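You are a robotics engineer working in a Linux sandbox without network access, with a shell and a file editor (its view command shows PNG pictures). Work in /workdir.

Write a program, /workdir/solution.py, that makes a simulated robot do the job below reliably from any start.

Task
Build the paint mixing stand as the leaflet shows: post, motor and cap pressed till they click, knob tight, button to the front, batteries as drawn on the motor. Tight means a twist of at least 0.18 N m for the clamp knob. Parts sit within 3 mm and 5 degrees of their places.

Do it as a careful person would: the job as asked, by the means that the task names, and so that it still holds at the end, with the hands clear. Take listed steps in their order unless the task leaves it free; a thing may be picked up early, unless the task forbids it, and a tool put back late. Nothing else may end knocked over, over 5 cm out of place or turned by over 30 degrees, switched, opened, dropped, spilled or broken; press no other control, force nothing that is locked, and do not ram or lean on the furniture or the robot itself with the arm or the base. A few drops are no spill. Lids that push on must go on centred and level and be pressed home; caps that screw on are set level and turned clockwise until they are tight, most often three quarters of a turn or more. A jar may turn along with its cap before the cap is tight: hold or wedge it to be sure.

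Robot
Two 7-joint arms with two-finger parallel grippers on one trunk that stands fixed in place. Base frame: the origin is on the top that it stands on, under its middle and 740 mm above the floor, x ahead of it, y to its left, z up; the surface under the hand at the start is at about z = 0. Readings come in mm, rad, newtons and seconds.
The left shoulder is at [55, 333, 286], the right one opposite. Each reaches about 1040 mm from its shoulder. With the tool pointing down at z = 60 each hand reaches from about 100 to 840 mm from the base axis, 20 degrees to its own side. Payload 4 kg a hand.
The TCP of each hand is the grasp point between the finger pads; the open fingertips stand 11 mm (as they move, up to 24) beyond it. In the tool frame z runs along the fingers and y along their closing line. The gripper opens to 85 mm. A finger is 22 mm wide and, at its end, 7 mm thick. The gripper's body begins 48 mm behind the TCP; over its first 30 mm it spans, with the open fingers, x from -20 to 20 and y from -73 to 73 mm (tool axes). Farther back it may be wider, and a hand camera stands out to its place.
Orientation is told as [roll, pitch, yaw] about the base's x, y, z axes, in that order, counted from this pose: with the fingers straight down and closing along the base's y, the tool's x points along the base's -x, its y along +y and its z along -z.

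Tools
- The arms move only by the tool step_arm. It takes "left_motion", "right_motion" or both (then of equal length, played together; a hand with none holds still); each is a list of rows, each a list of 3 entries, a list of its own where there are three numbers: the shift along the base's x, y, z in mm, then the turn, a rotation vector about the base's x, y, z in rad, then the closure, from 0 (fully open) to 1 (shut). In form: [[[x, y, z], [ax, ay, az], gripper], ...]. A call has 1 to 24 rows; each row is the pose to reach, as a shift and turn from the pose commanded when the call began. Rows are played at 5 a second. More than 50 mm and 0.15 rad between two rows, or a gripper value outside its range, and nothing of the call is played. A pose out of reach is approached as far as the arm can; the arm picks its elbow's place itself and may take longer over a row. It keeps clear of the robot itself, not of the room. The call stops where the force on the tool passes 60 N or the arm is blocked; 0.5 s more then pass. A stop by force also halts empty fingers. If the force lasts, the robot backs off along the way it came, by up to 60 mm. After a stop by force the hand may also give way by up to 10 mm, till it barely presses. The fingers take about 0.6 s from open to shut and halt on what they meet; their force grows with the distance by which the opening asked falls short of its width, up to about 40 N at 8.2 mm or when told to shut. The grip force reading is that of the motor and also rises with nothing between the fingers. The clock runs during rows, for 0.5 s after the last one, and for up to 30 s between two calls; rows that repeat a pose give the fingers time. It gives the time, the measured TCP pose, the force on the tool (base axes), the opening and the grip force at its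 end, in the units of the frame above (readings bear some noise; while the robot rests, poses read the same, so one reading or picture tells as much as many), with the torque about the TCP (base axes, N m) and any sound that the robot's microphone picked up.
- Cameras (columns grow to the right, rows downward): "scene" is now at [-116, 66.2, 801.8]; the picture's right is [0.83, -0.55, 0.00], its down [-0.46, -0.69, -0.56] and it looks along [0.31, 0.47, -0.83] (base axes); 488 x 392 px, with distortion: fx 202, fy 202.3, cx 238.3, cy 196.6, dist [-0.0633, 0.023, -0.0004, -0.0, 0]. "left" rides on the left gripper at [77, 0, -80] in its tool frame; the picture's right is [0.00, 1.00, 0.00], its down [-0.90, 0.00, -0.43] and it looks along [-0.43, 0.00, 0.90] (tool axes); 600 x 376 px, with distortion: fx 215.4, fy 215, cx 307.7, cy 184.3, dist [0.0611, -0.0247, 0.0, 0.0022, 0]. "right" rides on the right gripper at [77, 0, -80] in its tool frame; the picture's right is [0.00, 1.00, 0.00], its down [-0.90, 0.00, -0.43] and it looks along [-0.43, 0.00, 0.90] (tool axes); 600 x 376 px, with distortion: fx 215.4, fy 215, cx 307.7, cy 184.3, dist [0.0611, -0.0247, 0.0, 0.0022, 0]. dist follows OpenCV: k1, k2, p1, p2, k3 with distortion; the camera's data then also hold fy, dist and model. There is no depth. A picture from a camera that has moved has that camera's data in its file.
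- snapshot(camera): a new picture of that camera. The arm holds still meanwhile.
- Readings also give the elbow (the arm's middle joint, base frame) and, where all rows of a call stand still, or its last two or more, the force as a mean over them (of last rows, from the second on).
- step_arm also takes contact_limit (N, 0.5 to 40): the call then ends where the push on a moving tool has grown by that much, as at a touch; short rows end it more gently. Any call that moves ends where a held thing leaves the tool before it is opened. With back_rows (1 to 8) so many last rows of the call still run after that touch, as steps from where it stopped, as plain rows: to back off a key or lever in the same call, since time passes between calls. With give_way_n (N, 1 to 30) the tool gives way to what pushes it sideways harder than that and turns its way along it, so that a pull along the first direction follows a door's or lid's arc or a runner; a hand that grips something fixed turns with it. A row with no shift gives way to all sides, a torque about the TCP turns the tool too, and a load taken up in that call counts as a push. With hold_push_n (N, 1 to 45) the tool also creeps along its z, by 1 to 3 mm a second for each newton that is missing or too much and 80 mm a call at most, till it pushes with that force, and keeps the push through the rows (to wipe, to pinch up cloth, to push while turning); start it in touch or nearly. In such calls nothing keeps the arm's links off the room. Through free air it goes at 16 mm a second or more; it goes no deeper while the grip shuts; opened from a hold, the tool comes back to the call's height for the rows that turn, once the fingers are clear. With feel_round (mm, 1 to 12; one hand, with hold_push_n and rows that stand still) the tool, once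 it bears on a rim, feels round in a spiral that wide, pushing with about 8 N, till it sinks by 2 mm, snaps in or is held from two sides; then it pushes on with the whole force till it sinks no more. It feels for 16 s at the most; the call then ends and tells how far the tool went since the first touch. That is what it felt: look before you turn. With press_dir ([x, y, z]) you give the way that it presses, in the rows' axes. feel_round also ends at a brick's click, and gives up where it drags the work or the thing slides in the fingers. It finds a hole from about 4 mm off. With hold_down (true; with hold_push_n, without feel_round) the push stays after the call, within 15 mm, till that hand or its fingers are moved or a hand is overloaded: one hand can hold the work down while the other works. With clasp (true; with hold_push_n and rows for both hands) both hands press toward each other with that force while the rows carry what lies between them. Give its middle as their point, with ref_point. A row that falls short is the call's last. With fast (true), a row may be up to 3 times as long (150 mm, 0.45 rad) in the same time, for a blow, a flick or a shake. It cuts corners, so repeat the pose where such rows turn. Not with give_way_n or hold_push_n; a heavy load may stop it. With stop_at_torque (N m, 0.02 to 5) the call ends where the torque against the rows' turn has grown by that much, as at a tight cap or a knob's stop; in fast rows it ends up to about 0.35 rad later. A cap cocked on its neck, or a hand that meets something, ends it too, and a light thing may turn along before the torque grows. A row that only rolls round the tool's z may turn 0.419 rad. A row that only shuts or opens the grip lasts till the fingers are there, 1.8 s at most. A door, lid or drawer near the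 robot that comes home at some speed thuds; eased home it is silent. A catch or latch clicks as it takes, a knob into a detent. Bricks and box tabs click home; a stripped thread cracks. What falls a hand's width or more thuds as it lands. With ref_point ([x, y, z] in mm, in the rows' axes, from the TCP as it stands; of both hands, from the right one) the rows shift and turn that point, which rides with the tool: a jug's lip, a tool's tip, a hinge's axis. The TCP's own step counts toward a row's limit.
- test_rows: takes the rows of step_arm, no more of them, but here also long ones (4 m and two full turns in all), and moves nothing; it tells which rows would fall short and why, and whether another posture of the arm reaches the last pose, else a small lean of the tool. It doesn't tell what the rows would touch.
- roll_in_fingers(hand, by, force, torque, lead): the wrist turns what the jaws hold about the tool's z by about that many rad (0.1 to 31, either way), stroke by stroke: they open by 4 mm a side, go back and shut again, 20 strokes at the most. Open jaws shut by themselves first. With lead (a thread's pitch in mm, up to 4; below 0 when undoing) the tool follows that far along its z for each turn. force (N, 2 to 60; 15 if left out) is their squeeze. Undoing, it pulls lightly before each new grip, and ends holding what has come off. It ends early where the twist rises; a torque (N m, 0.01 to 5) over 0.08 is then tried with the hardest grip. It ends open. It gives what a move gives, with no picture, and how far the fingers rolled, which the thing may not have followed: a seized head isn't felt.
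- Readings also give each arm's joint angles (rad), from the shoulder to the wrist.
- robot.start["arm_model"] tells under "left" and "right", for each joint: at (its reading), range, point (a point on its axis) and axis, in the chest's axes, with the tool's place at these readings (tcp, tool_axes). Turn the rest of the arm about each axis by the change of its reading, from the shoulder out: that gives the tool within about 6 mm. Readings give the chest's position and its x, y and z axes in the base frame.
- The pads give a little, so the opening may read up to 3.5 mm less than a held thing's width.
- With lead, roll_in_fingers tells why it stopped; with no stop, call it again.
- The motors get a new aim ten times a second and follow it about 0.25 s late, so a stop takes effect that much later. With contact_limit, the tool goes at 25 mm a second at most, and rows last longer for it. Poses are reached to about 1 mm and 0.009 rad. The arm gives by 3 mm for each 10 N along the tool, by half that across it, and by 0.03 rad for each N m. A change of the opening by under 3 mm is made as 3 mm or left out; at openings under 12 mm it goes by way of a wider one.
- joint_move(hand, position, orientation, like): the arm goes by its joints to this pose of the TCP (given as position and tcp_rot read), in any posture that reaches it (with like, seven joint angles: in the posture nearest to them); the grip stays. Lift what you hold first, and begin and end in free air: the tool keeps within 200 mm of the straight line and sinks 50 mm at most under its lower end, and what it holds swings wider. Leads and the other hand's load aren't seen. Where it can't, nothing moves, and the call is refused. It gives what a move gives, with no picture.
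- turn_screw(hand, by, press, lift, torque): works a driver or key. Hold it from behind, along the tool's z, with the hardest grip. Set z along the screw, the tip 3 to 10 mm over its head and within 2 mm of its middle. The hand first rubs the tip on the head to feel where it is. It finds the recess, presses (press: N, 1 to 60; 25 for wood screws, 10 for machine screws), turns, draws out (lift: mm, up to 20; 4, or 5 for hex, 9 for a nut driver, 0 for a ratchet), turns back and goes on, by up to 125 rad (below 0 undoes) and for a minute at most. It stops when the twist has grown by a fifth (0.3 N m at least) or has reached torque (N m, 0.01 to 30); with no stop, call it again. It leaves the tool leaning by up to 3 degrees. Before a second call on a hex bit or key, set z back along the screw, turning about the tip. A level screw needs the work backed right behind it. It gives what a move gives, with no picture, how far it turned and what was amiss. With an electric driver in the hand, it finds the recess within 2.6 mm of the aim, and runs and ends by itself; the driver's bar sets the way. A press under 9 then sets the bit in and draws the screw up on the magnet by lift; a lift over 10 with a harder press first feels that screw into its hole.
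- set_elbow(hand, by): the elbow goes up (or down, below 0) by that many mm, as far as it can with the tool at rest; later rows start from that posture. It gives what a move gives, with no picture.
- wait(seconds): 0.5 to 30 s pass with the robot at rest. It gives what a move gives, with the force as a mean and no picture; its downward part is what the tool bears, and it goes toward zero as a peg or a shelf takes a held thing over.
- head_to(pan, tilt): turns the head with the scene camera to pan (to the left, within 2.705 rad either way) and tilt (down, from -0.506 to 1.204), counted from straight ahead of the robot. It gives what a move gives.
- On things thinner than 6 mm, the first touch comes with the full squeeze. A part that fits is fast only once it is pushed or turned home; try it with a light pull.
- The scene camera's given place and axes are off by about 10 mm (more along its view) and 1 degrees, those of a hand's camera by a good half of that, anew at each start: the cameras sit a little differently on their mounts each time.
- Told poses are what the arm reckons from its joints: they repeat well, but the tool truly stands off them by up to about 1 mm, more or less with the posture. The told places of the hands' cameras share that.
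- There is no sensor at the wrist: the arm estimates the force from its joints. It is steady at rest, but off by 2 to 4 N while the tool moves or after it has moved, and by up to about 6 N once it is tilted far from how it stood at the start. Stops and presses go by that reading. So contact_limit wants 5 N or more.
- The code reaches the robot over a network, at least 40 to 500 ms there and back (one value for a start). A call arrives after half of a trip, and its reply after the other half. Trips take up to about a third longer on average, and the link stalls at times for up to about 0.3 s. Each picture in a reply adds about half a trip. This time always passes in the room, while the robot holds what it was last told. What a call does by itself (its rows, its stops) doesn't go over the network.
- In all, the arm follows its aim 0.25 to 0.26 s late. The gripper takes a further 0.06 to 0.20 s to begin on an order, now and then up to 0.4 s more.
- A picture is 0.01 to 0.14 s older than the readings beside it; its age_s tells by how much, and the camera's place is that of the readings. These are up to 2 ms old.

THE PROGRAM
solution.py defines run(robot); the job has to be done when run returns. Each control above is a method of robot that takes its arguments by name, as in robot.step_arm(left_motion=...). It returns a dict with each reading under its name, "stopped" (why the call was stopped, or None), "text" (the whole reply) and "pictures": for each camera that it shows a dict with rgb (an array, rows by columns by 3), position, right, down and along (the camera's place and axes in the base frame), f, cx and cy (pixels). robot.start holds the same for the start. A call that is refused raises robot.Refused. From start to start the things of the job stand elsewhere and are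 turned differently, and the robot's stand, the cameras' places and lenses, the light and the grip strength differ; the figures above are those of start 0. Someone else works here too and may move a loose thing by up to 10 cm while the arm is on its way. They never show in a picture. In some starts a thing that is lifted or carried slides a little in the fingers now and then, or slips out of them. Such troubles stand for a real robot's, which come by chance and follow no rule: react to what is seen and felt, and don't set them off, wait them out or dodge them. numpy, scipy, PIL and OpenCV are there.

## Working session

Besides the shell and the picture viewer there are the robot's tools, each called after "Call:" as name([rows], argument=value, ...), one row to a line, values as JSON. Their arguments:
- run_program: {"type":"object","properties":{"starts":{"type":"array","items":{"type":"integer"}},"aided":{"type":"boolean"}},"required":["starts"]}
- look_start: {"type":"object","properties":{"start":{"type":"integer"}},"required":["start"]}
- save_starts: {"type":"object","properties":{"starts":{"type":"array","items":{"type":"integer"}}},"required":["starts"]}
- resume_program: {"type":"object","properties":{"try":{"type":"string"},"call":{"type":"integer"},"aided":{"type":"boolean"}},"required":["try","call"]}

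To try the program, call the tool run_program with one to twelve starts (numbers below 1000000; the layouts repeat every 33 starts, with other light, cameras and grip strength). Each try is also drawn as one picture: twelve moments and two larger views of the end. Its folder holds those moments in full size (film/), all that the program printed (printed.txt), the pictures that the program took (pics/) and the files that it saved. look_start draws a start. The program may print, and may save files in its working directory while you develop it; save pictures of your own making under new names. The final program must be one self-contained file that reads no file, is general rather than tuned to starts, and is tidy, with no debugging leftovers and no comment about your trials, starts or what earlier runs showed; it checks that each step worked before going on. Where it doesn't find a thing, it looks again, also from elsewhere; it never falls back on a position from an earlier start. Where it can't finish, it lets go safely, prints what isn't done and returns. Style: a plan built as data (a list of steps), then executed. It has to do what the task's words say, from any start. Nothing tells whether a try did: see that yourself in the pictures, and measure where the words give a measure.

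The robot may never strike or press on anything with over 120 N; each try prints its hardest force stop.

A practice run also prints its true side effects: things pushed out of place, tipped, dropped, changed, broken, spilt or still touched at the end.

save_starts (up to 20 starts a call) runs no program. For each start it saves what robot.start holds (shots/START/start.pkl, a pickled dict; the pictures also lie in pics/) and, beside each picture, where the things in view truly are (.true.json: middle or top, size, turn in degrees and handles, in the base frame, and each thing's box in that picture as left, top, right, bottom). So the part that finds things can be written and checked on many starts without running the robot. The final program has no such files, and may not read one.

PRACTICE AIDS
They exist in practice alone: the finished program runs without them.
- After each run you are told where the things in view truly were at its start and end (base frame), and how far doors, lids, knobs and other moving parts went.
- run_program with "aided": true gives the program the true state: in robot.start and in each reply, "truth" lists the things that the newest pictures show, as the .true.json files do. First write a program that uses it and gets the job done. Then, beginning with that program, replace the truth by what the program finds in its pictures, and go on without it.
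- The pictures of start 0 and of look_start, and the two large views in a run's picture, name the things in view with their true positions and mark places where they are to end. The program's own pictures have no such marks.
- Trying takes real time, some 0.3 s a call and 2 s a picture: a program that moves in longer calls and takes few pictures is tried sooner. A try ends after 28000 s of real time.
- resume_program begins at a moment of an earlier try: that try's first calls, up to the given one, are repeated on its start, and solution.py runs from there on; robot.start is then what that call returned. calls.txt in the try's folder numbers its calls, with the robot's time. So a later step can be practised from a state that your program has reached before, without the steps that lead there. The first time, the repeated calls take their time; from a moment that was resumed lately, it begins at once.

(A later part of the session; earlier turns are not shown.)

```bash
cd /workdir; mkdir -p dev; cat > dev/list.py <<'E'
import json,pickle,collections
import numpy as np
T=collections.defaultdict(list)
for s in range(33):
    d=pickle.load(open(f'shots/{s}/start.pkl','rb'))
    seen={}
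    for c in ('scene','left','right'):
        for t in json.load(open(f'shots/{s}/pics/000_{c}.true.json'))['things']:
            seen[(t['name'],tuple(t['centre']))]=t
    for (n,c),t in seen.items(): T[n].append((s,t['centre'],t['size'],t['yaw'],t['tilt'],t['foot_top_z'],{k:v for k,v in t.items() if k not in('name','centre','size','yaw','tilt','foot_top_z','box')}))
    print(s,d['left_position'],d['right_position'],d['left_tcp_rot'],d['right_tcp_rot'],d['head pan, tilt'],d['chest position'],[ (c,p['rgb'].shape[:2],p['f']) for c,p in d['pictures'].items()])
for n,l in T.items():
    print(n,len(l))
    if 'spinner' in n or n in('canvas peg','thrust ring'): l=l[:4]
    for x in l: print('   ',*x)
E
python3 dev/list.py > dev/list.txt; head -c 29000 dev/list.txt
```

```text
0 [206.8, 781.2, 277.0] [376.2, 3.4, 295.9] [0.0, 0.0, 0.0] [0.0, 0.0, 0.0] [0.984, 0.976] [-0.0, 0.2, 285.8] [('scene', (392, 488), 202.0), ('right', (376, 600), 215.4), ('left', (376, 600), 215.4)]
1 [421.2, 185.0, 350.4] [429.3, -163.6, 307.9] [0.002, 0.004, 0.0] [0.0, 0.002, 0.0] [0.267, 1.079] [-0.0, 0.1, 285.8] [('scene', (392, 488), 235.0), ('right', (376, 600), 215.4), ('left', (376, 600), 215.4)]
2 [419.9, 187.0, 336.9] [430.2, -163.5, 328.1] [0.0, 0.002, 0.002] [0.0, 0.0, -0.002] [0.309, 1.201] [-0.1, 0.1, 285.8] [('scene', (392, 488), 227.4), ('right', (376, 600), 215.4), ('left', (376, 600), 215.4)]
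3 [497.6, 218.6, 284.0] [442.6, -124.8, 306.2] [0.0, 0.0, 0.0] [0.0, 0.0, -0.002] [0.12, 1.176] [0.0, -0.2, 285.6] [('scene', (392, 488), 249.9), ('right', (376, 600), 215.4), ('left', (376, 600), 215.4)]
4 [443.2, 443.4, 350.4] [376.5, 6.9, 356.4] [0.0, 0.0, 0.0] [0.005, -0.002, -0.002] [0.449, 1.014] [-0.0, 0.0, 285.9] [('scene', (392, 488), 269.8), ('right', (376, 600), 215.4), ('left', (376, 600), 215.4)]
5 [62.4, 676.6, 359.7] [375.9, 6.0, 300.6] [0.0, 0.0, 0.0] [0.002, 0.002, -0.002] [0.942, 1.007] [0.1, 0.0, 285.9] [('scene', (392, 488), 247.6), ('right', (376, 600), 215.4), ('left', (376, 600), 215.4)]
6 [499.8, 378.2, 326.5] [369.5, -72.9, 376.7] [0.0, -0.002, -0.002] [0.002, 0.0, -0.006] [0.251, 1.201] [0.1, -0.1, 285.8] [('scene', (392, 488), 246.6), ('right', (376, 600), 215.4), ('left', (376, 600), 215.4)]
7 [494.5, 225.3, 287.8] [443.0, -123.7, 290.6] [0.0, 0.0, 0.002] [0.0, 0.0, 0.0] [0.148, 1.201] [0.0, -0.1, 285.9] [('scene', (392, 488), 217.6), ('right', (376, 600), 215.4), ('left', (376, 600), 215.4)]
8 [436.9, 608.3, 305.2] [374.7, 34.6, 364.3] [0.0, 0.002, 0.001] [0.002, 0.002, -0.002] [0.686, 0.991] [0.2, -0.2, 285.7] [('scene', (392, 488), 256.1), ('right', (376, 600), 215.4), ('left', (376, 600), 215.4)]
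9 [406.7, 214.5, 279.8] [490.8, -234.7, 304.9] [0.0, 0.0, 0.0] [0.002, -0.002, -0.005] [0.239, 1.161] [0.1, -0.1, 285.8] [('scene', (392, 488), 221.9), ('right', (376, 600), 215.4), ('left', (376, 600), 215.4)]
10 [494.3, 328.0, 296.8] [434.4, -151.8, 329.4] [-0.002, -0.002, 0.002] [0.0, -0.001, 0.0] [0.405, 1.201] [-0.2, 0.1, 285.8] [('scene', (392, 488), 221.0), ('right', (376, 600), 215.4), ('left', (376, 600), 215.4)]
11 [167.5, 662.9, 385.9] [375.6, 22.7, 345.3] [0.0, 0.0, 0.0] [0.0, 0.0, -0.002] [0.668, 1.045] [-0.1, 0.0, 285.9] [('scene', (392, 488), 249.2), ('right', (376, 600), 215.4), ('left', (376, 600), 215.4)]
12 [396.7, 232.6, 356.6] [446.1, -109.1, 299.5] [0.0, 0.0, 0.0] [-0.003, 0.0, -0.001] [0.414, 1.159] [0.0, -0.1, 285.9] [('scene', (392, 488), 260.9), ('right', (376, 600), 215.4), ('left', (376, 600), 215.4)]
13 [427.3, 169.9, 286.2] [488.9, -237.3, 322.9] [0.0, 0.0, -0.002] [0.0, -0.002, -0.002] [0.349, 1.117] [-0.1, -0.0, 285.7] [('scene', (392, 488), 213.3), ('right', (376, 600), 215.4), ('left', (376, 600), 215.4)]
14 [425.8, 338.1, 355.5] [449.1, -97.8, 316.2] [0.0, -0.002, -0.001] [0.0, 0.0, 0.0] [0.237, 1.047] [0.0, 0.1, 285.7] [('scene', (392, 488), 250.8), ('right', (376, 600), 215.4), ('left', (376, 600), 215.4)]
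15 [491.3, 357.5, 354.1] [455.1, -63.2, 281.0] [0.004, 0.0, -0.002] [0.0, 0.0, 0.0] [0.272, 1.136] [0.0, -0.1, 285.7] [('scene', (392, 488), 199.8), ('right', (376, 600), 215.4), ('left', (376, 600), 215.4)]
16 [410.2, 208.0, 298.4] [501.1, -209.4, 293.7] [0.002, -0.002, -0.002] [0.0, 0.0, 0.0] [-0.031, 1.201] [0.1, -0.0, 285.9] [('scene', (392, 488), 234.5), ('right', (376, 600), 215.4), ('left', (376, 600), 215.4)]
17 [392.7, 480.5, 352.3] [453.5, 76.3, 332.2] [0.0, 0.0, 0.0] [0.004, -0.002, 0.002] [0.693, 1.138] [0.1, 0.1, 285.7] [('scene', (392, 488), 243.0), ('right', (376, 600), 215.4), ('left', (376, 600), 215.4)]
18 [207.9, 781.4, 288.1] [373.6, 47.8, 255.9] [0.0, 0.0, -0.002] [0.0, 0.0, -0.002] [0.901, 0.981] [-0.1, 0.1, 285.7] [('scene', (392, 488), 215.0), ('right', (376, 600), 215.4), ('left', (376, 600), 215.4)]
19 [420.8, 185.6, 370.3] [433.3, -153.8, 298.8] [0.0, 0.001, 0.0] [0.0, 0.0, 0.0] [0.408, 1.052] [0.0, 0.0, 285.9] [('scene', (392, 488), 236.4), ('right', (376, 600), 215.4), ('left', (376, 600), 215.4)]
20 [488.7, 561.7, 311.3] [368.9, 73.2, 344.7] [0.0, 0.0, 0.0] [0.002, 0.0, -0.001] [0.791, 0.995] [-0.0, 0.0, 285.9] [('scene', (392, 488), 267.2), ('right', (376, 600), 215.4), ('left', (376, 600), 215.4)]
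21 [520.3, 332.7, 278.1] [436.8, -143.9, 293.2] [0.002, -0.002, -0.002] [0.002, -0.002, 0.0] [0.033, 1.145] [0.0, 0.1, 285.8] [('scene', (392, 488), 200.2), ('right', (376, 600), 215.4), ('left', (376, 600), 215.4)]
22 [389.9, 243.4, 376.5] [359.0, -113.5, 357.8] [0.002, 0.002, 0.0] [0.0, 0.0, -0.002] [0.066, 1.147] [0.2, 0.3, 286.0] [('scene', (392, 488), 271.6), ('right', (376, 600), 215.4), ('left', (376, 600), 215.4)]
23 [411.6, 205.7, 305.3] [424.5, -177.1, 343.5] [0.002, 0.0, 0.002] [0.0, 0.0, 0.0] [0.115, 1.197] [-0.1, 0.1, 286.0] [('scene', (392, 488), 271.3), ('right', (376, 600), 215.4), ('left', (376, 600), 215.4)]
24 [469.3, 274.1, 318.5] [367.9, -76.3, 339.7] [-0.002, 0.0, -0.002] [0.0, 0.0, 0.0] [0.353, 1.016] [-0.1, 0.1, 285.7] [('scene', (392, 488), 265.8), ('right', (376, 600), 215.4), ('left', (376, 600), 215.4)]
25 [451.2, 302.7, 306.4] [369.3, -70.5, 349.0] [0.004, -0.002, 0.0] [0.0, 0.002, -0.003] [0.19, 1.154] [-0.2, -0.0, 285.7] [('scene', (392, 488), 243.1), ('right', (376, 600), 215.4), ('left', (376, 600), 215.4)]
26 [409.3, 209.0, 355.2] [353.6, -128.9, 377.0] [-0.002, 0.0, 0.0] [-0.002, 0.0, 0.002] [0.185, 1.136] [0.2, -0.1, 285.8] [('scene', (392, 488), 207.4), ('right', (376, 600), 215.4), ('left', (376, 600), 215.4)]
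27 [458.5, 427.8, 372.1] [375.9, 2.8, 325.9] [0.0, 0.0, 0.0] [0.0, 0.002, -0.002] [0.709, 1.105] [0.1, 0.2, 285.7] [('scene', (392, 488), 199.3), ('right', (376, 600), 215.4), ('left', (376, 600), 215.4)]
28 [476.1, 262.6, 289.3] [434.7, -148.8, 333.7] [0.002, 0.0, 0.0] [0.0, 0.0, 0.0] [0.237, 1.014] [-0.2, -0.1, 285.7] [('scene', (392, 488), 247.8), ('right', (376, 600), 215.4), ('left', (376, 600), 215.4)]
29 [414.7, 198.2, 370.5] [431.8, -157.9, 318.2] [0.0, 0.0, 0.0] [0.0, 0.0, -0.002] [0.075, 1.152] [-0.0, -0.2, 285.8] [('scene', (392, 488), 257.6), ('right', (376, 600), 215.4), ('left', (376, 600), 215.4)]
30 [415.5, 196.6, 320.1] [447.6, -103.4, 323.8] [0.0, 0.0, 0.0] [-0.002, 0.002, 0.0] [0.131, 1.168] [0.1, -0.1, 285.7] [('scene', (392, 488), 227.7), ('right', (376, 600), 215.4), ('left', (376, 600), 215.4)]
31 [169.1, 662.4, 378.3] [370.1, 68.0, 373.3] [0.0, 0.0, 0.0] [0.002, 0.0, 0.0] [0.81, 1.134] [-0.0, 0.1, 285.7] [('scene', (392, 488), 219.4), ('right', (376, 600), 215.4), ('left', (376, 600), 215.4)]
32 [406.8, 633.0, 325.2] [375.5, 23.6, 331.8] [0.0, 0.0, 0.0] [0.001, -0.001, 0.0] [0.621, 1.136] [0.0, 0.1, 285.9] [('scene', (392, 488), 211.8), ('right', (376, 600), 215.4), ('left', (376, 600), 215.4)]
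green mixing beaker 33
    0 [149.0, 617.0, 39.0] [59.0, 58.0, 78.0] 14.0 0 [0.0, 78.0] {}
    1 [119.0, -166.0, 39.0] [59.0, 58.0, 78.0] -75.0 0 [0.0, 78.0] {}
    2 [188.0, -34.0, 39.0] [59.0, 58.0, 78.0] -20.0 0 [0.0, 78.0] {}
    3 [245.0, -24.0, 39.0] [59.0, 58.0, 78.0] -10.0 0 [0.0, 78.0] {}
    4 [92.0, 137.0, 39.0] [59.0, 58.0, 78.0] 30.0 0 [0.0, 78.0] {}
    5 [181.0, 312.0, 39.0] [59.0, 58.0, 78.0] 70.0 0 [0.0, 78.0] {}
    6 [402.0, 132.0, 39.0] [59.0, 58.0, 78.0] -5.0 0 [0.0, 78.0] {}
    7 [121.0, -37.0, 39.0] [59.0, 58.0, 78.0] -116.0 0 [0.0, 78.0] {}
    8 [410.0, 264.0, 39.0] [59.0, 58.0, 78.0] 77.0 0 [0.0, 78.0] {}
    9 [398.0, 14.0, 39.0] [59.0, 58.0, 78.0] 6.0 0 [0.0, 78.0] {}
    10 [412.0, 134.0, 39.0] [59.0, 58.0, 78.0] -134.0 0 [0.0, 78.0] {}
    11 [171.0, 318.0, 39.0] [59.0, 58.0, 78.0] -107.0 0 [0.0, 78.0] {}
    12 [369.0, -16.0, 39.0] [59.0, 58.0, 78.0] 163.0 0 [0.0, 78.0] {}
    13 [104.0, -79.0, 39.0] [59.0, 58.0, 78.0] 2.0 0 [0.0, 78.0] {}
    14 [157.0, 62.0, 39.0] [59.0, 58.0, 78.0] 171.0 0 [0.0, 78.0] {}
    15 [143.0, -2.0, 39.0] [59.0, 58.0, 78.0] 120.0 0 [0.0, 78.0] {}
    16 [109.0, -175.0, 39.0] [59.0, 58.0, 78.0] -30.0 0 [0.0, 78.0] {}
    17 [14.0, 152.0, 39.0] [59.0, 58.0, 78.0] -30.0 0 [0.0, 78.0] {}
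    18 [186.0, 271.0, 39.0] [59.0, 58.0, 78.0] 157.0 0 [0.0, 78.0] {}
    19 [117.0, 52.0, 39.0] [59.0, 58.0, 78.0] 165.0 0 [0.0, 78.0] {}
    20 [402.0, 406.0, 39.0] [59.0, 58.0, 78.0] -90.0 0 [0.0, 78.0] {}
    21 [160.0, 37.0, 39.0] [59.0, 58.0, 78.0] -59.0 0 [0.0, 78.0] {}
    22 [400.0, 130.0, 39.0] [59.0, 58.0, 78.0] 86.0 0 [0.0, 78.0] {}
    23 [44.0, -100.0, 39.0] [59.0, 58.0, 78.0] 83.0 0 [0.0, 78.0] {}
    24 [158.0, -35.0, 39.0] [59.0, 58.0, 78.0] -139.0 0 [0.0, 78.0] {}
    25 [216.0, -38.0, 39.0] [59.0, 58.0, 78.0] 25.0 0 [0.0, 78.0] {}
    26 [227.0, -40.0, 39.0] [59.0, 58.0, 78.0] -8.0 0 [0.0, 78.0] {}
    27 [417.0, 17.0, 39.0] [59.0, 58.0, 78.0] -99.0 0 [0.0, 78.0] {}
    28 [132.0, 43.0, 39.0] [59.0, 58.0, 78.0] 169.0 0 [0.0, 78.0] {}
    29 [391.0, -19.0, 39.0] [59.0, 58.0, 78.0] 86.0 0 [0.0, 78.0] {}
    30 [133.0, 27.0, 39.0] [59.0, 58.0, 78.0] 140.0 0 [0.0, 78.0] {}
    31 [180.0, 267.0, 39.0] [59.0, 58.0, 78.0] -106.0 0 [0.0, 78.0] {}
    32 [51.0, 188.0, 39.0] [59.0, 58.0, 78.0] -27.0 0 [0.0, 78.0] {}
mixer arm 33
    0 [89.0, 434.0, 10.0] [141.0, 42.0, 20.0] -165.0 0 [0.0, 20.0] {}
    1 [168.0, 220.0, 10.0] [141.0, 42.0, 20.0] 103.0 0 [0.0, 20.0] {}
    2 [160.0, 193.0, 10.0] [141.0, 42.0, 20.0] 100.0 0 [0.0, 20.0] {}
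    3 [136.0, 48.0, 10.0] [141.0, 42.0, 20.0] 73.0 0 [0.0, 20.0] {}
    4 [188.0, 209.0, 10.0] [141.0, 42.0, 20.0] -88.0 0 [0.0, 20.0] {}
    5 [116.0, 620.0, 10.0] [141.0, 42.0, 20.0] 150.0 0 [0.0, 20.0] {}
    6 [69.0, 167.0, 10.0] [141.0, 42.0, 20.0] 56.0 0 [0.0, 20.0] {}
    7 [121.0, 132.0, 10.0] [141.0, 42.0, 20.0] -146.0 0 [0.0, 20.0] {}
    8 [22.0, 488.0, 10.0] [141.0, 42.0, 20.0] -9.0 0 [0.0, 20.0] {}
    9 [56.0, 198.0, 10.0] [141.0, 42.0, 20.0] -76.0 0 [0.0, 20.0] {}
    10 [63.0, 233.0, 10.0] [141.0, 42.0, 20.0] 1.0 0 [0.0, 20.0] {}
    11 [123.0, 501.0, 10.0] [141.0, 42.0, 20.0] -112.0 0 [0.0, 20.0] {}
    12 [21.0, 184.0, 10.0] [141.0, 42.0, 20.0] -139.0 0 [0.0, 20.0] {}
    13 [81.0, 185.0, 10.0] [141.0, 42.0, 20.0] -68.0 0 [0.0, 20.0] {}
    14 [136.0, 204.0, 10.0] [141.0, 42.0, 20.0] -132.0 0 [0.0, 20.0] {}
    15 [182.0, 172.0, 10.0] [141.0, 42.0, 20.0] -82.0 0 [0.0, 20.0] {}
    16 [95.0, 194.0, 10.0] [141.0, 42.0, 20.0] 164.0 0 [0.0, 20.0] {}
    17 [130.0, 535.0, 10.0] [141.0, 42.0, 20.0] -133.0 0 [0.0, 20.0] {}
    18 [129.0, 509.0, 10.0] [141.0, 42.0, 20.0] 75.0 0 [0.0, 20.0] {}
    19 [135.0, 205.0, 10.0] [141.0, 42.0, 20.0] -102.0 0 [0.0, 20.0] {}
    20 [76.0, 497.0, 10.0] [141.0, 42.0, 20.0] -17.0 0 [0.0, 20.0] {}
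    21 [104.0, 207.0, 10.0] [141.0, 42.0, 20.0] -10.0 0 [0.0, 20.0] {}
    22 [134.0, 185.0, 10.0] [141.0, 42.0, 20.0] -95.0 0 [0.0, 20.0] {}
    23 [31.0, 190.0, 10.0] [141.0, 42.0, 20.0] -122.0 0 [0.0, 20.0] {}
    24 [218.0, 314.0, 10.0] [141.0, 42.0, 20.0] -61.0 0 [0.0, 20.0] {}
    25 [125.0, 193.0, 10.0] [141.0, 42.0, 20.0] -71.0 0 [0.0, 20.0] {}
    26 [116.0, 201.0, 10.0] [141.0, 42.0, 20.0] -16.0 0 [0.0, 20.0] {}
    27 [92.0, 118.0, 10.0] [141.0, 42.0, 20.0] 116.0 0 [0.0, 20.0] {}
    28 [437.0, 268.0, 10.0] [141.0, 42.0, 20.0] 91.0 0 [0.0, 20.0] {}
    29 [120.0, 19.0, 10.0] [141.0, 42.0, 20.0] -98.0 0 [0.0, 20.0] {}
    30 [95.0, 189.0, 10.0] [141.0, 42.0, 20.0] -175.0 0 [0.0, 20.0] {}
    31 [117.0, 543.0, 10.0] [141.0, 42.0, 20.0] 133.0 0 [0.0, 20.0] {}
    32 [140.0, 458.0, 10.0] [141.0, 42.0, 20.0] 47.0 0 [0.0, 20.0] {}
long whisk 33
    0 [378.0, 159.0, 101.0] [23.0, 23.0, 142.0] -86.0 0 [30.0, 172.0] {}
    1 [369.0, -117.0, 101.0] [23.0, 23.0, 142.0] -103.0 0 [30.0, 172.0] {}
    2 [302.0, -115.0, 101.0] [23.0, 23.0, 142.0] -91.0 0 [30.0, 172.0] {}
    3 [347.0, -132.0, 101.0] [23.0, 23.0, 142.0] -89.0 0 [30.0, 172.0] {}
    4 [323.0, -40.0, 101.0] [23.0, 23.0, 142.0] -103.0 0 [30.0, 172.0] {}
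    5 [421.0, 194.0, 101.0] [23.0, 23.0, 142.0] -82.0 0 [30.0, 172.0] {}
    6 [327.0, -148.0, 101.0] [23.0, 23.0, 142.0] -94.0 0 [30.0, 172.0] {}
    7 [343.0, -147.0, 101.0] [23.0, 23.0, 142.0] -110.0 0 [30.0, 172.0] {}
    8 [366.0, 46.0, 101.0] [23.0, 23.0, 142.0] -91.0 0 [30.0, 172.0] {}
    9 [336.0, -158.0, 101.0] [23.0, 23.0, 142.0] -111.0 0 [30.0, 172.0] {}
    10 [376.0, -122.0, 101.0] [23.0, 23.0, 142.0] -84.0 0 [30.0, 172.0] {}
    11 [367.0, 190.0, 101.0] [23.0, 23.0, 142.0] -91.0 0 [30.0, 172.0] {}
    12 [285.0, -67.0, 101.0] [23.0, 23.0, 142.0] -90.0 0 [30.0, 172.0] {}
    13 [332.0, -143.0, 101.0] [23.0, 23.0, 142.0] -69.0 0 [30.0, 172.0] {}
    14 [357.0, -106.0, 101.0] [23.0, 23.0, 142.0] -87.0 0 [30.0, 172.0] {}
    15 [354.0, -64.0, 101.0] [23.0, 23.0, 142.0] -85.0 0 [30.0, 172.0] {}
    16 [321.0, -107.0, 101.0] [23.0, 23.0, 142.0] -95.0 0 [30.0, 172.0] {}
    17 [315.0, 69.0, 101.0] [23.0, 23.0, 142.0] -101.0 0 [30.0, 172.0] {}
    18 [339.0, 198.0, 101.0] [23.0, 23.0, 142.0] -93.0 0 [30.0, 172.0] {}
    19 [369.0, -154.0, 101.0] [23.0, 23.0, 142.0] -67.0 0 [30.0, 172.0] {}
    20 [318.0, 37.0, 101.0] [23.0, 23.0, 142.0] -109.0 0 [30.0, 172.0] {}
    21 [348.0, -111.0, 101.0] [23.0, 23.0, 142.0] -96.0 0 [30.0, 172.0] {}
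    22 [327.0, -137.0, 101.0] [23.0, 23.0, 142.0] -102.0 0 [30.0, 172.0] {}
    23 [270.0, -120.0, 101.0] [23.0, 23.0, 142.0] -86.0 0 [30.0, 172.0] {}
    24 [373.0, -114.0, 101.0] [23.0, 23.0, 142.0] -94.0 0 [30.0, 172.0] {}
    25 [323.0, -111.0, 101.0] [23.0, 23.0, 142.0] -95.0 0 [30.0, 172.0] {}
    26 [331.0, -152.0, 101.0] [23.0, 23.0, 142.0] -103.0 0 [30.0, 172.0] {}
    27 [338.0, -6.0, 101.0] [23.0, 23.0, 142.0] -90.0 0 [30.0, 172.0] {}
    28 [417.0, -103.0, 101.0] [23.0, 23.0, 142.0] -64.0 0 [30.0, 172.0] {}
    29 [286.0, -158.0, 101.0] [23.0, 23.0, 142.0] -95.0 0 [30.0, 172.0] {}
    30 [317.0, -157.0, 101.0] [23.0, 23.0, 142.0] -81.0 0 [30.0, 172.0] {}
    31 [293.0, 192.0, 101.0] [23.0, 23.0, 142.0] -105.0 0 [30.0, 172.0] {}
    32 [275.0, 81.0, 101.0] [23.0, 23.0, 142.0] -93.0 0 [30.0, 172.0] {}
red-tipped battery 64
    0 [157.0, 247.0, 25.0] [14.0, 14.0, 50.0] -3.0 0 [0.0, 50.0] {}
    0 [375.0, 211.0, 31.0] [14.0, 14.0, 50.0] -86.0 180 [6.0, 56.0] {}
    1 [213.0, 9.0, 25.0] [14.0, 14.0, 50.0] -68.0 0 [0.0, 50.0] {}
    1 [381.0, -67.0, 31.0] [14.0, 14.0, 50.0] -103.0 180 [6.0, 56.0] {}
    2 [366.0, -55.0, 25.0] [14.0, 14.0, 50.0] 158.0 0 [0.0, 50.0] {}
    2 [303.0, -63.0, 31.0] [14.0, 14.0, 50.0] -91.0 180 [6.0, 56.0] {}
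    3 [153.0, 284.0, 25.0] [14.0, 14.0, 50.0] -4.0 0 [0.0, 50.0] {}
    3 [346.0, -80.0, 31.0] [14.0, 14.0, 50.0] -89.0 180 [6.0, 56.0] {}
    4 [146.0, 366.0, 25.0] [14.0, 14.0, 50.0] 104.0 0 [0.0, 50.0] {}
    4 [335.0, 11.0, 31.0] [14.0, 14.0, 50.0] -103.0 180 [6.0, 56.0] {}
    5 [85.0, 435.0, 25.0] [14.0, 14.0, 50.0] -14.0 0 [0.0, 50.0] {}
    5 [414.0, 246.0, 31.0] [14.0, 14.0, 50.0] -82.0 180 [6.0, 56.0] {}
    6 [262.0, -24.0, 25.0] [14.0, 14.0, 50.0] 51.0 0 [0.0, 50.0] {}
    6 [330.0, -97.0, 31.0] [14.0, 14.0, 50.0] -94.0 180 [6.0, 56.0] {}
    7 [426.0, 133.0, 25.0] [14.0, 14.0, 50.0] -121.0 0 [0.0, 50.0] {}
    7 [361.0, -98.0, 31.0] [14.0, 14.0, 50.0] -110.0 180 [6.0, 56.0] {}
    8 [165.0, 369.0, 25.0] [14.0, 14.0, 50.0] -47.0 0 [0.0, 50.0] {}
    8 [367.0, 98.0, 31.0] [14.0, 14.0, 50.0] -91.0 180 [6.0, 56.0] {}
    9 [188.0, -2.0, 25.0] [14.0, 14.0, 50.0] -127.0 0 [0.0, 50.0] {}
    9 [354.0, -109.0, 31.0] [14.0, 14.0, 50.0] -111.0 180 [6.0, 56.0] {}
    10 [281.0, -132.0, 25.0] [14.0, 14.0, 50.0] -157.0 0 [0.0, 50.0] {}
    10 [371.0, -70.0, 31.0] [14.0, 14.0, 50.0] -84.0 180 [6.0, 56.0] {}
    11 [246.0, 231.0, 25.0] [14.0, 14.0, 50.0] 27.0 0 [0.0, 50.0] {}
    11 [368.0, 242.0, 31.0] [14.0, 14.0, 50.0] -91.0 180 [6.0, 56.0] {}
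    12 [285.0, -15.0, 31.0] [14.0, 14.0, 50.0] -90.0 180 [6.0, 56.0] {}
    13 [434.0, 96.0, 25.0] [14.0, 14.0, 50.0] 152.0 0 [0.0, 50.0] {}
    13 [313.0, -94.0, 31.0] [14.0, 14.0, 50.0] -69.0 180 [6.0, 56.0] {}
    14 [427.0, -129.0, 25.0] [14.0, 14.0, 50.0] -13.0 0 [0.0, 50.0] {}
    14 [355.0, -54.0, 31.0] [14.0, 14.0, 50.0] -87.0 180 [6.0, 56.0] {}
    15 [349.0, -13.0, 31.0] [14.0, 14.0, 50.0] -85.0 180 [6.0, 56.0] {}
    16 [169.0, 116.0, 25.0] [14.0, 14.0, 50.0] 81.0 0 [0.0, 50.0] {}
    16 [325.0, -55.0, 31.0] [14.0, 14.0, 50.0] -95.0 180 [6.0, 56.0] {}
    17 [154.0, 284.0, 25.0] [14.0, 14.0, 50.0] 69.0 0 [0.0, 50.0] {}
    17 [326.0, 120.0, 31.0] [14.0, 14.0, 50.0] -101.0 180 [6.0, 56.0] {}
    18 [435.0, 471.0, 25.0] [14.0, 14.0, 50.0] -50.0 0 [0.0, 50.0] {}
    18 [342.0, 250.0, 31.0] [14.0, 14.0, 50.0] -93.0 180 [6.0, 56.0] {}
    19 [147.0, -17.0, 25.0] [14.0, 14.0, 50.0] 117.0 0 [0.0, 50.0] {}
    19 [348.0, -107.0, 31.0] [14.0, 14.0, 50.0] -67.0 180 [6.0, 56.0] {}
    20 [184.0, 300.0, 25.0] [14.0, 14.0, 50.0] 31.0 0 [0.0, 50.0] {}
    20 [335.0, 86.0, 31.0] [14.0, 14.0, 50.0] -109.0 180 [6.0, 56.0] {}
    21 [237.0, -203.0, 25.0] [14.0, 14.0, 50.0] 14.0 0 [0.0, 50.0] {}
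    21 [353.0, -59.0, 31.0] [14.0, 14.0, 50.0] -96.0 180 [6.0, 56.0] {}
    22 [316.0, 281.0, 25.0] [14.0, 14.0, 50.0] -168.0 0 [0.0, 50.0] {}
    22 [338.0, -86.0, 31.0] [14.0, 14.0, 50.0] -102.0 180 [6.0, 56.0] {}
    23 [24.0, 80.0, 25.0] [14.0, 14.0, 50.0] 91.0 0 [0.0, 50.0] {}
    23 [267.0, -68.0, 31.0] [14.0, 14.0, 50.0] -86.0 180 [6.0, 56.0] {}
    24 [384.0, 198.0, 25.0] [14.0, 14.0, 50.0] -80.0 0 [0.0, 50.0] {}
    24 [376.0, -62.0, 31.0] [14.0, 14.0, 50.0] -94.0 180 [6.0, 56.0] {}
    25 [394.0, 46.0, 25.0] [14.0, 14.0, 50.0] 35.0 0 [0.0, 50.0] {}
    25 [327.0, -59.0, 31.0] [14.0, 14.0, 50.0] -95.0 180 [6.0, 56.0] {}
    26 [126.0, -20.0, 25.0] [14.0, 14.0, 50.0] 140.0 0 [0.0, 50.0] {}
    26 [342.0, -101.0, 31.0] [14.0, 14.0, 50.0] -103.0 180 [6.0, 56.0] {}
    27 [266.0, 14.0, 25.0] [14.0, 14.0, 50.0] -103.0 0 [0.0, 50.0] {}
    27 [338.0, 46.0, 31.0] [14.0, 14.0, 50.0] -90.0 180 [6.0, 56.0] {}
    28 [62.0, 120.0, 25.0] [14.0, 14.0, 50.0] 76.0 0 [0.0, 50.0] {}
    28 [394.0, -56.0, 31.0] [14.0, 14.0, 50.0] -64.0 180 [6.0, 56.0] {}
    29 [208.0, -166.0, 25.0] [14.0, 14.0, 50.0] 81.0 0 [0.0, 50.0] {}
    29 [291.0, -107.0, 31.0] [14.0, 14.0, 50.0] -95.0 180 [6.0, 56.0] {}
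    30 [425.0, 298.0, 25.0] [14.0, 14.0, 50.0] 38.0 0 [0.0, 50.0] {}
    30 [308.0, -106.0, 31.0] [14.0, 14.0, 50.0] -81.0 180 [6.0, 56.0] {}
    31 [384.0, 288.0, 25.0] [14.0, 14.0, 50.0] -47.0 0 [0.0, 50.0] {}
    31 [306.0, 242.0, 31.0] [14.0, 14.0, 50.0] -105.0 180 [6.0, 56.0] {}
    32 [186.0, 262.0, 25.0] [14.0, 14.0, 50.0] 8.0 0 [0.0, 50.0] {}
    32 [278.0, 133.0, 31.0] [14.0, 14.0, 50.0] -93.0 180 [6.0, 56.0] {}
square post 33
    0 [384.0, 611.0, 68.0] [32.0, 32.0, 136.0] -93.0 0 [0.0, 136.0] {}
    1 [389.0, 273.0, 68.0] [32.0, 32.0, 136.0] -64.0 0 [0.0, 136.0] {}
    2 [400.0, 345.0, 68.0] [32.0, 32.0, 136.0] -122.0 0 [0.0, 136.0] {}
    3 [452.0, 366.0, 68.0] [32.0, 32.0, 136.0] -90.0 0 [0.0, 136.0] {}
    4 [396.0, 365.0, 14.0] [32.0, 32.0, 136.0] -94.0 87 [-6.0, 34.0] {}
    5 [236.0, 661.0, 68.0] [32.0, 32.0, 136.0] -106.0 0 [0.0, 136.0] {}
    6 [355.0, 315.0, 14.0] [32.0, 32.0, 136.0] 103.0 87 [-6.0, 34.0] {}
    7 [413.0, 379.0, 13.0] [32.0, 32.0, 136.0] 115.0 86 [-7.0, 34.0] {}
    8 [420.0, 534.0, 68.0] [32.0, 32.0, 136.0] -89.0 0 [0.0, 136.0] {}
    9 [406.0, 255.0, 14.0] [32.0, 32.0, 136.0] -105.0 87 [-6.0, 34.0] {}
    10 [371.0, 345.0, 68.0] [32.0, 32.0, 136.0] -86.0 0 [0.0, 136.0] {}
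    11 [384.0, 622.0, 68.0] [32.0, 32.0, 136.0] -102.0 0 [0.0, 136.0] {}
    12 [339.0, 381.0, 14.0] [32.0, 32.0, 136.0] 20.0 87 [-6.0, 34.0] {}
    13 [506.0, 262.0, 68.0] [32.0, 32.0, 136.0] -90.0 0 [0.0, 136.0] {}
    14 [403.0, 349.0, 14.0] [32.0, 32.0, 136.0] 139.0 87 [-6.0, 34.0] {}
    15 [381.0, 441.0, 14.0] [32.0, 32.0, 136.0] 165.0 87 [-6.0, 34.0] {}
    16 [357.0, 383.0, 13.0] [32.0, 32.0, 136.0] 78.0 86 [-8.0, 34.0] {}
    17 [373.0, 565.0, 14.0] [32.0, 32.0, 136.0] 34.0 87 [-6.0, 34.0] {}
    18 [387.0, 620.0, 68.0] [32.0, 32.0, 136.0] -73.0 0 [0.0, 136.0] {}
    19 [388.0, 354.0, 14.0] [32.0, 32.0, 136.0] -137.0 87 [-6.0, 34.0] {}
    20 [456.0, 526.0, 68.0] [32.0, 32.0, 136.0] -71.0 0 [0.0, 136.0] {}
    21 [367.0, 364.0, 14.0] [32.0, 32.0, 136.0] 56.0 87 [-6.0, 34.0] {}
    22 [402.0, 283.0, 68.0] [32.0, 32.0, 136.0] -126.0 0 [0.0, 136.0] {}
    23 [345.0, 241.0, 68.0] [32.0, 32.0, 136.0] -70.0 0 [0.0, 136.0] {}
    24 [432.0, 385.0, 14.0] [32.0, 32.0, 136.0] -40.0 87 [-6.0, 34.0] {}
    25 [366.0, 380.0, 68.0] [32.0, 32.0, 136.0] -107.0 0 [0.0, 136.0] {}
    26 [386.0, 323.0, 14.0] [32.0, 32.0, 136.0] 115.0 87 [-6.0, 34.0] {}
    27 [425.0, 412.0, 14.0] [32.0, 32.0, 136.0] 86.0 87 [-6.0, 34.0] {}
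    28 [375.0, 329.0, 68.0] [32.0, 32.0, 136.0] -94.0 0 [0.0, 136.0] {}
    29 [423.0, 294.0, 68.0] [32.0, 32.0, 136.0] -76.0 0 [0.0, 136.0] {}
    30 [361.0, 308.0, 68.0] [32.0, 32.0, 136.0] -111.0 0 [0.0, 136.0] {}
    31 [382.0, 661.0, 14.0] [32.0, 32.0, 136.0] -98.0 87 [-6.0, 34.0] {}
    32 [401.0, 484.0, 68.0] [32.0, 32.0, 136.0] -90.0 0 [0.0, 136.0] {}
clamp knob 32
    0 [358.0, 666.0, 10.0] [30.0, 30.0, 19.0] -85.0 0 [0.0, 19.0] {}
    1 [313.0, 354.0, 10.0] [30.0, 30.0, 19.0] -98.0 0 [0.0, 19.0] {}
    2 [280.0, 340.0, 10.0] [30.0, 30.0, 19.0] -74.0 0 [0.0, 19.0] {}
    3 [205.0, 339.0, 10.0] [30.0, 30.0, 19.0] -105.0 0 [0.0, 19.0] {}
    4 [203.0, 321.0, 10.0] [30.0, 30.0, 19.0] -109.0 0 [0.0, 19.0] {}
    6 [242.0, 356.0, 10.0] [30.0, 30.0, 19.0] -72.0 0 [0.0, 19.0] {}
    7 [309.0, 384.0, 10.0] [30.0, 30.0, 19.0] -96.0 0 [0.0, 19.0] {}
    8 [223.0, 566.0, 10.0] [30.0, 30.0, 19.0] -63.0 0 [0.0, 19.0] {}
    9 [157.0, 311.0, 10.0] [30.0, 30.0, 19.0] -129.0 0 [0.0, 19.0] {}
    10 [348.0, 289.0, 10.0] [30.0, 30.0, 19.0] 33.0 0 [0.0, 19.0] {}
    11 [158.0, 658.0, 10.0] [30.0, 30.0, 19.0] -68.0 0 [0.0, 19.0] {}
    12 [144.0, 352.0, 10.0] [30.0, 30.0, 19.0] -113.0 0 [0.0, 19.0] {}
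    13 [209.0, 294.0, 10.0] [30.0, 30.0, 19.0] -52.0 0 [0.0, 19.0] {}
    14 [280.0, 314.0, 10.0] [30.0, 30.0, 19.0] 80.0 0 [0.0, 19.0] {}
    15 [201.0, 313.0, 10.0] [30.0, 30.0, 19.0] -85.0 0 [0.0, 19.0] {}
    16 [192.0, 371.0, 10.0] [30.0, 30.0, 19.0] -77.0 0 [0.0, 19.0] {}
    17 [264.0, 469.0, 10.0] [30.0, 30.0, 19.0] -94.0 0 [0.0, 19.0] {}
    18 [236.0, 671.0, 10.0] [30.0, 30.0, 19.0] -53.0 0 [0.0, 19.0] {}
    19 [218.0, 338.0, 10.0] [30.0, 30.0, 19.0] -140.0 0 [0.0, 19.0] {}
    20 [388.0, 575.0, 10.0] [30.0, 30.0, 19.0] -98.0 0 [0.0, 19.0] {}
    21 [359.0, 277.0, 10.0] [30.0, 30.0, 19.0] -46.0 0 [0.0, 19.0] {}
    22 [349.0, 369.0, 10.0] [30.0, 30.0, 19.0] -92.0 0 [0.0, 19.0] {}
    23 [265.0, 339.0, 10.0] [30.0, 30.0, 19.0] -52.0 0 [0.0, 19.0] {}
    24 [326.0, 375.0, 10.0] [30.0, 30.0, 19.0] 172.0 0 [0.0, 19.0] {}
    25 [215.0, 380.0, 10.0] [30.0, 30.0, 19.0] -108.0 0 [0.0, 19.0] {}
    26 [264.0, 304.0, 10.0] [30.0, 30.0, 19.0] -79.0 0 [0.0, 19.0] {}
    27 [198.0, 391.0, 10.0] [30.0, 30.0, 19.0] -123.0 0 [0.0, 19.0] {}
    28 [198.0, 258.0, 10.0] [30.0, 30.0, 19.0] -69.0 0 [0.0, 19.0] {}
    29 [354.0, 268.0, 10.0] [30.0, 30.0, 19.0] -55.0 0 [0.0, 19.0] {}
    30 [328.0, 383.0, 10.0] [30.0, 30.0, 19.0] -96.0 0 [0.0, 19.0] {}
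    31 [242.0, 657.0, 10.0] [30.0, 30.0, 19.0] 22.0 0 [0.0, 19.0] {}
    32 [329.0, 536.0, 10.0] [30.0, 30.0, 19.0] 15.0 0 [0.0, 19.0] {}
mixer motor 33
    0 [272.0, 593.0, 19.0] [42.0, 38.0, 102.0] 44.0 99 [-8.0, 45.0] {}
    1 [287.0, 283.0, 19.0] [42.0, 38.0, 102.0] -33.0 99 [-8.0, 45.0] {}
    2 [273.0, 275.0, 19.0] [42.0, 38.0, 102.0] 95.0 99 [-8.0, 45.0] {}
    3 [299.0, 283.0, 19.0] [42.0, 38.0, 102.0] -148.0 99 [-8.0, 45.0] {}
    4 [204.0, 398.0, 51.0] [42.0, 38.0, 102.0] -127.0 0 [0.0, 102.0] {}
    5 [163.0, 478.0, 51.0] [42.0, 38.0, 102.0] -118.0 0 [0.0, 102.0] {}
    6 [242.0, 277.0, 19.0] [42.0, 38.0, 102.0] -84.0 99 [-8.0, 45.0] {}
    7 [265.0, 281.0, 19.0] [42.0, 38.0, 102.0] -109.0 99 [-8.0, 45.0] {}
    8 [262.0, 467.0, 19.0] [42.0, 38.0, 102.0] -111.0 99 [-8.0, 45.0] {}
    9 [246.0, 276.0, 19.0] [42.0, 38.0, 102.0] 146.0 99 [-8.0, 45.0] {}
    10 [196.0, 303.0, 19.0] [42.0, 38.0, 102.0] -39.0 99 [-8.0, 45.0] {}
    11 [225.0, 578.0, 51.0] [42.0, 38.0, 102.0] -94.0 0 [0.0, 102.0] {}
    12 [134.0, 235.0, 51.0] [42.0, 38.0, 102.0] -61.0 0 [0.0, 102.0] {}
    13 [384.0, 261.0, 51.0] [42.0, 38.0, 102.0] -57.0 0 [0.0, 102.0] {}
    14 [401.0, 187.0, 51.0] [42.0, 38.0, 102.0] -107.0 0 [0.0, 102.0] {}
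    15 [296.0, 385.0, 19.0] [42.0, 38.0, 102.0] -126.0 99 [-8.0, 45.0] {}
    16 [251.0, 291.0, 19.0] [42.0, 38.0, 102.0] -151.0 99 [-8.0, 45.0] {}
    17 [393.0, 400.0, 51.0] [42.0, 38.0, 102.0] -84.0 0 [0.0, 102.0] {}
    18 [251.0, 574.0, 19.0] [42.0, 38.0, 102.0] -26.0 99 [-8.0, 45.0] {}
    19 [259.0, 260.0, 19.0] [42.0, 38.0, 102.0] 78.0 99 [-8.0, 45.0] {}
    20 [196.0, 463.0, 51.0] [42.0, 38.0, 102.0] -91.0 0 [0.0, 102.0] {}
    21 [241.0, 303.0, 19.0] [42.0, 38.0, 102.0] 78.0 99 [-8.0, 45.0] {}
    22 [244.0, 281.0, 51.0] [42.0, 38.0, 102.0] -85.0 0 [0.0, 102.0] {}
    23 [163.0, 280.0, 51.0] [42.0, 38.0, 102.0] -77.0 0 [0.0, 102.0] {}
    24 [337.0, 274.0, 19.0] [42.0, 38.0, 102.0] 24.0 99 [-8.0, 45.0] {}
    25 [274.0, 282.0, 19.0] [42.0, 38.0, 102.0] 63.0 99 [-8.0, 45.0] {}
    26 [204.0, 290.0, 51.0] [42.0, 38.0, 102.0] -115.0 0 [0.0, 102.0] {}
    27 [317.0, 429.0, 19.0] [42.0, 38.0, 102.0] -64.0 99 [-8.0, 45.0] {}
    28 [284.0, 297.0, 19.0] [42.0, 38.0, 102.0] -126.0 99 [-8.0, 45.0] {}
    29 [183.0, 296.0, 19.0] [42.0, 38.0, 102.0] 68.0 99 [-8.0, 45.0] {}
    30 [268.0, 269.0, 19.0] [42.0, 38.0, 102.0] -131.0 99 [-8.0, 45.0] {}
    31 [274.0, 562.0, 51.0] [42.0, 38.0, 102.0] -91.0 0 [0.0, 102.0] {}
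    32 [267.0, 479.0, 19.0] [42.0, 38.0, 102.0] 164.0 99 [-8.0, 45.0] {}
battery cap 33
    0 [229.0, 142.0, 12.0] [42.0, 26.0, 24.0] -164.0 0 [0.0, 25.0] {}
    1 [233.0, -60.0, 12.0] [42.0, 26.0, 24.0] 40.0 0 [0.0, 25.0] {}
    2 [186.0, -151.0, 12.0] [42.0, 26.0, 24.0] -70.0 0 [0.0, 25.0] {}
    3 [159.0, -132.0, 12.0] [42.0, 26.0, 24.0] -20.0 0 [0.0, 25.0] {}
    4 [247.0, -76.0, 12.0] [42.0, 26.0, 24.0] -77.0 0 [0.0, 25.0] {}
    5 [234.0, 215.0, 12.0] [42.0, 26.0, 24.0] -122.0 0 [0.0, 25.0] {}
    6 [110.0, 19.0, 12.0] [42.0, 26.0, 24.0] -106.0 0 [0.0, 25.0] {}
    7 [199.0, -142.0, 12.0] [42.0, 26.0, 24.0] 138.0 0 [0.0, 25.0] {}
    8 [276.0, 63.0, 12.0] [42.0, 26.0, 24.0] -67.0 0 [0.0, 25.0] {}
    9 [207.0, -144.0, 12.0] [42.0, 26.0, 24.0] -68.0 0 [0.0, 25.0] {}
    10 [145.0, -62.0, 12.0] [42.0, 26.0, 24.0] 15.0 0 [0.0, 25.0] {}
    11 [239.0, 142.0, 12.0] [42.0, 26.0, 24.0] -110.0 0 [0.0, 25.0] {}
    12 [178.0, -86.0, 12.0] [42.0, 26.0, 24.0] -179.0 0 [0.0, 25.0] {}
    13 [180.0, -50.0, 12.0] [42.0, 26.0, 24.0] 53.0 0 [0.0, 25.0] {}
    14 [259.0, -41.0, 12.0] [42.0, 26.0, 24.0] 13.0 0 [0.0, 25.0] {}
    15 [230.0, 33.0, 12.0] [42.0, 26.0, 24.0] -79.0 0 [0.0, 25.0] {}
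    16 [156.0, -26.0, 12.0] [42.0, 26.0, 24.0] -36.0 0 [0.0, 25.0] {}
    17 [208.0, 178.0, 12.0] [42.0, 26.0, 24.0] -115.0 0 [0.0, 25.0] {}
    18 [221.0, 192.0, 12.0] [42.0, 26.0, 24.0] -114.0 0 [0.0, 25.0] {}
    19 [195.0, -118.0, 12.0] [42.0, 26.0, 24.0] -6.0 0 [0.0, 25.0] {}
    20 [115.0, 88.0, 12.0] [42.0, 26.0, 24.0] 130.0 0 [0.0, 25.0] {}
    21 [129.0, -52.0, 12.0] [42.0, 26.0, 24.0] -46.0 0 [0.0, 25.0] {}
    22 [131.0, -83.0, 12.0] [42.0, 26.0, 24.0] 113.0 0 [0.0, 25.0] {}
    23 [129.0, -119.0, 12.0] [42.0, 26.0, 24.0] -140.0 0 [0.0, 25.0] {}
    24 [303.0, -76.0, 12.0] [42.0, 26.0, 24.0] 87.0 0 [0.0, 25.0] {}
    25 [102.0, -30.0, 12.0] [42.0, 26.0, 24.0] -117.0 0 [0.0, 25.0] {}
    26 [220.0, -139.0, 12.0] [42.0, 26.0, 24.0] 95.0 0 [0.0, 25.0] {}
    27 [198.0, 73.0, 12.0] [42.0, 26.0, 24.0] -77.0 0 [0.0, 25.0] {}
    28 [141.0, -98.0, 12.0] [42.0, 26.0, 24.0] -93.0 0 [0.0, 25.0] {}
    29 [214.0, -110.0, 12.0] [42.0, 26.0, 24.0] 106.0 0 [0.0, 25.0] {}
    30 [220.0, -107.0, 12.0] [42.0, 26.0, 24.0] -78.0 0 [0.0, 25.0] {}
    31 [177.0, 144.0, 12.0] [42.0, 26.0, 24.0] -64.0 0 [0.0, 25.0] {}
    32 [119.0, 66.0, 12.0] [42.0, 26.0, 24.0] 173.0 0 [0.0, 25.0] {}
blue spinner arm 33
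    0 [335.0, -5.0, 13.0] [208.0, 24.0, 26.0] 0.0 0 [0.0, 26.0] {}
    1 [335.0, -305.0, 13.0] [208.0, 24.0, 26.0] 0.0 0 [0.0, 26.0] {}
    2 [335.0, -305.0, 13.0] [208.0, 24.0, 26.0] 0.0 0 [0.0, 26.0] {}
    3 [335.0, -305.0, 13.0] [208.0, 24.0, 26.0] 0.0 0 [0.0, 26.0] {}
orange spinner arm 33
    0 [335.0, 60.0, 13.0] [208.0, 24.0, 26.0] 0.0 0 [0.0, 26.0] {}
    1 [335.0, -240.0, 13.0] [208.0, 24.0, 26.0] 0.0 0 [0.0, 26.0] {}
    2 [335.0, -240.0, 13.0] [208.0, 24.0, 26.0] 0.0 0 [0.0, 26.0] {}
    3 [335.0, -240.0, 13.0] [208.0, 24.0, 26.0] 0.0 0 [0.0, 26.0] {}
spinner leaflet 24
    0 [569.0, -140.0, 133.0] [420.0, 193.0, 265.0] -90.0 0 [0.0, 265.0] {}
    1 [569.0, -440.0, 133.0] [420.0, 193.0, 265.0] -90.0 0 [0.0, 265.0] {}
    2 [569.0, -440.0, 133.0] [420.0, 193.0, 265.0] -90.0 0 [0.0, 265.0] {}
    3 [569.0, -440.0, 133.0] [420.0, 193.0, 265.0] -90.0 0 [0.0, 265.0] {}
spinner base 10
    0 [310.0, -140.0, 40.0] [140.0, 140.0, 81.0] -90.0 0 [0.0, 81.0] {}
    5 [310.0, -140.0, 40.0] [140.0, 140.0, 81.0] -90.0 0 [0.0, 81.0] {}
    9 [310.0, -440.0, 4
```

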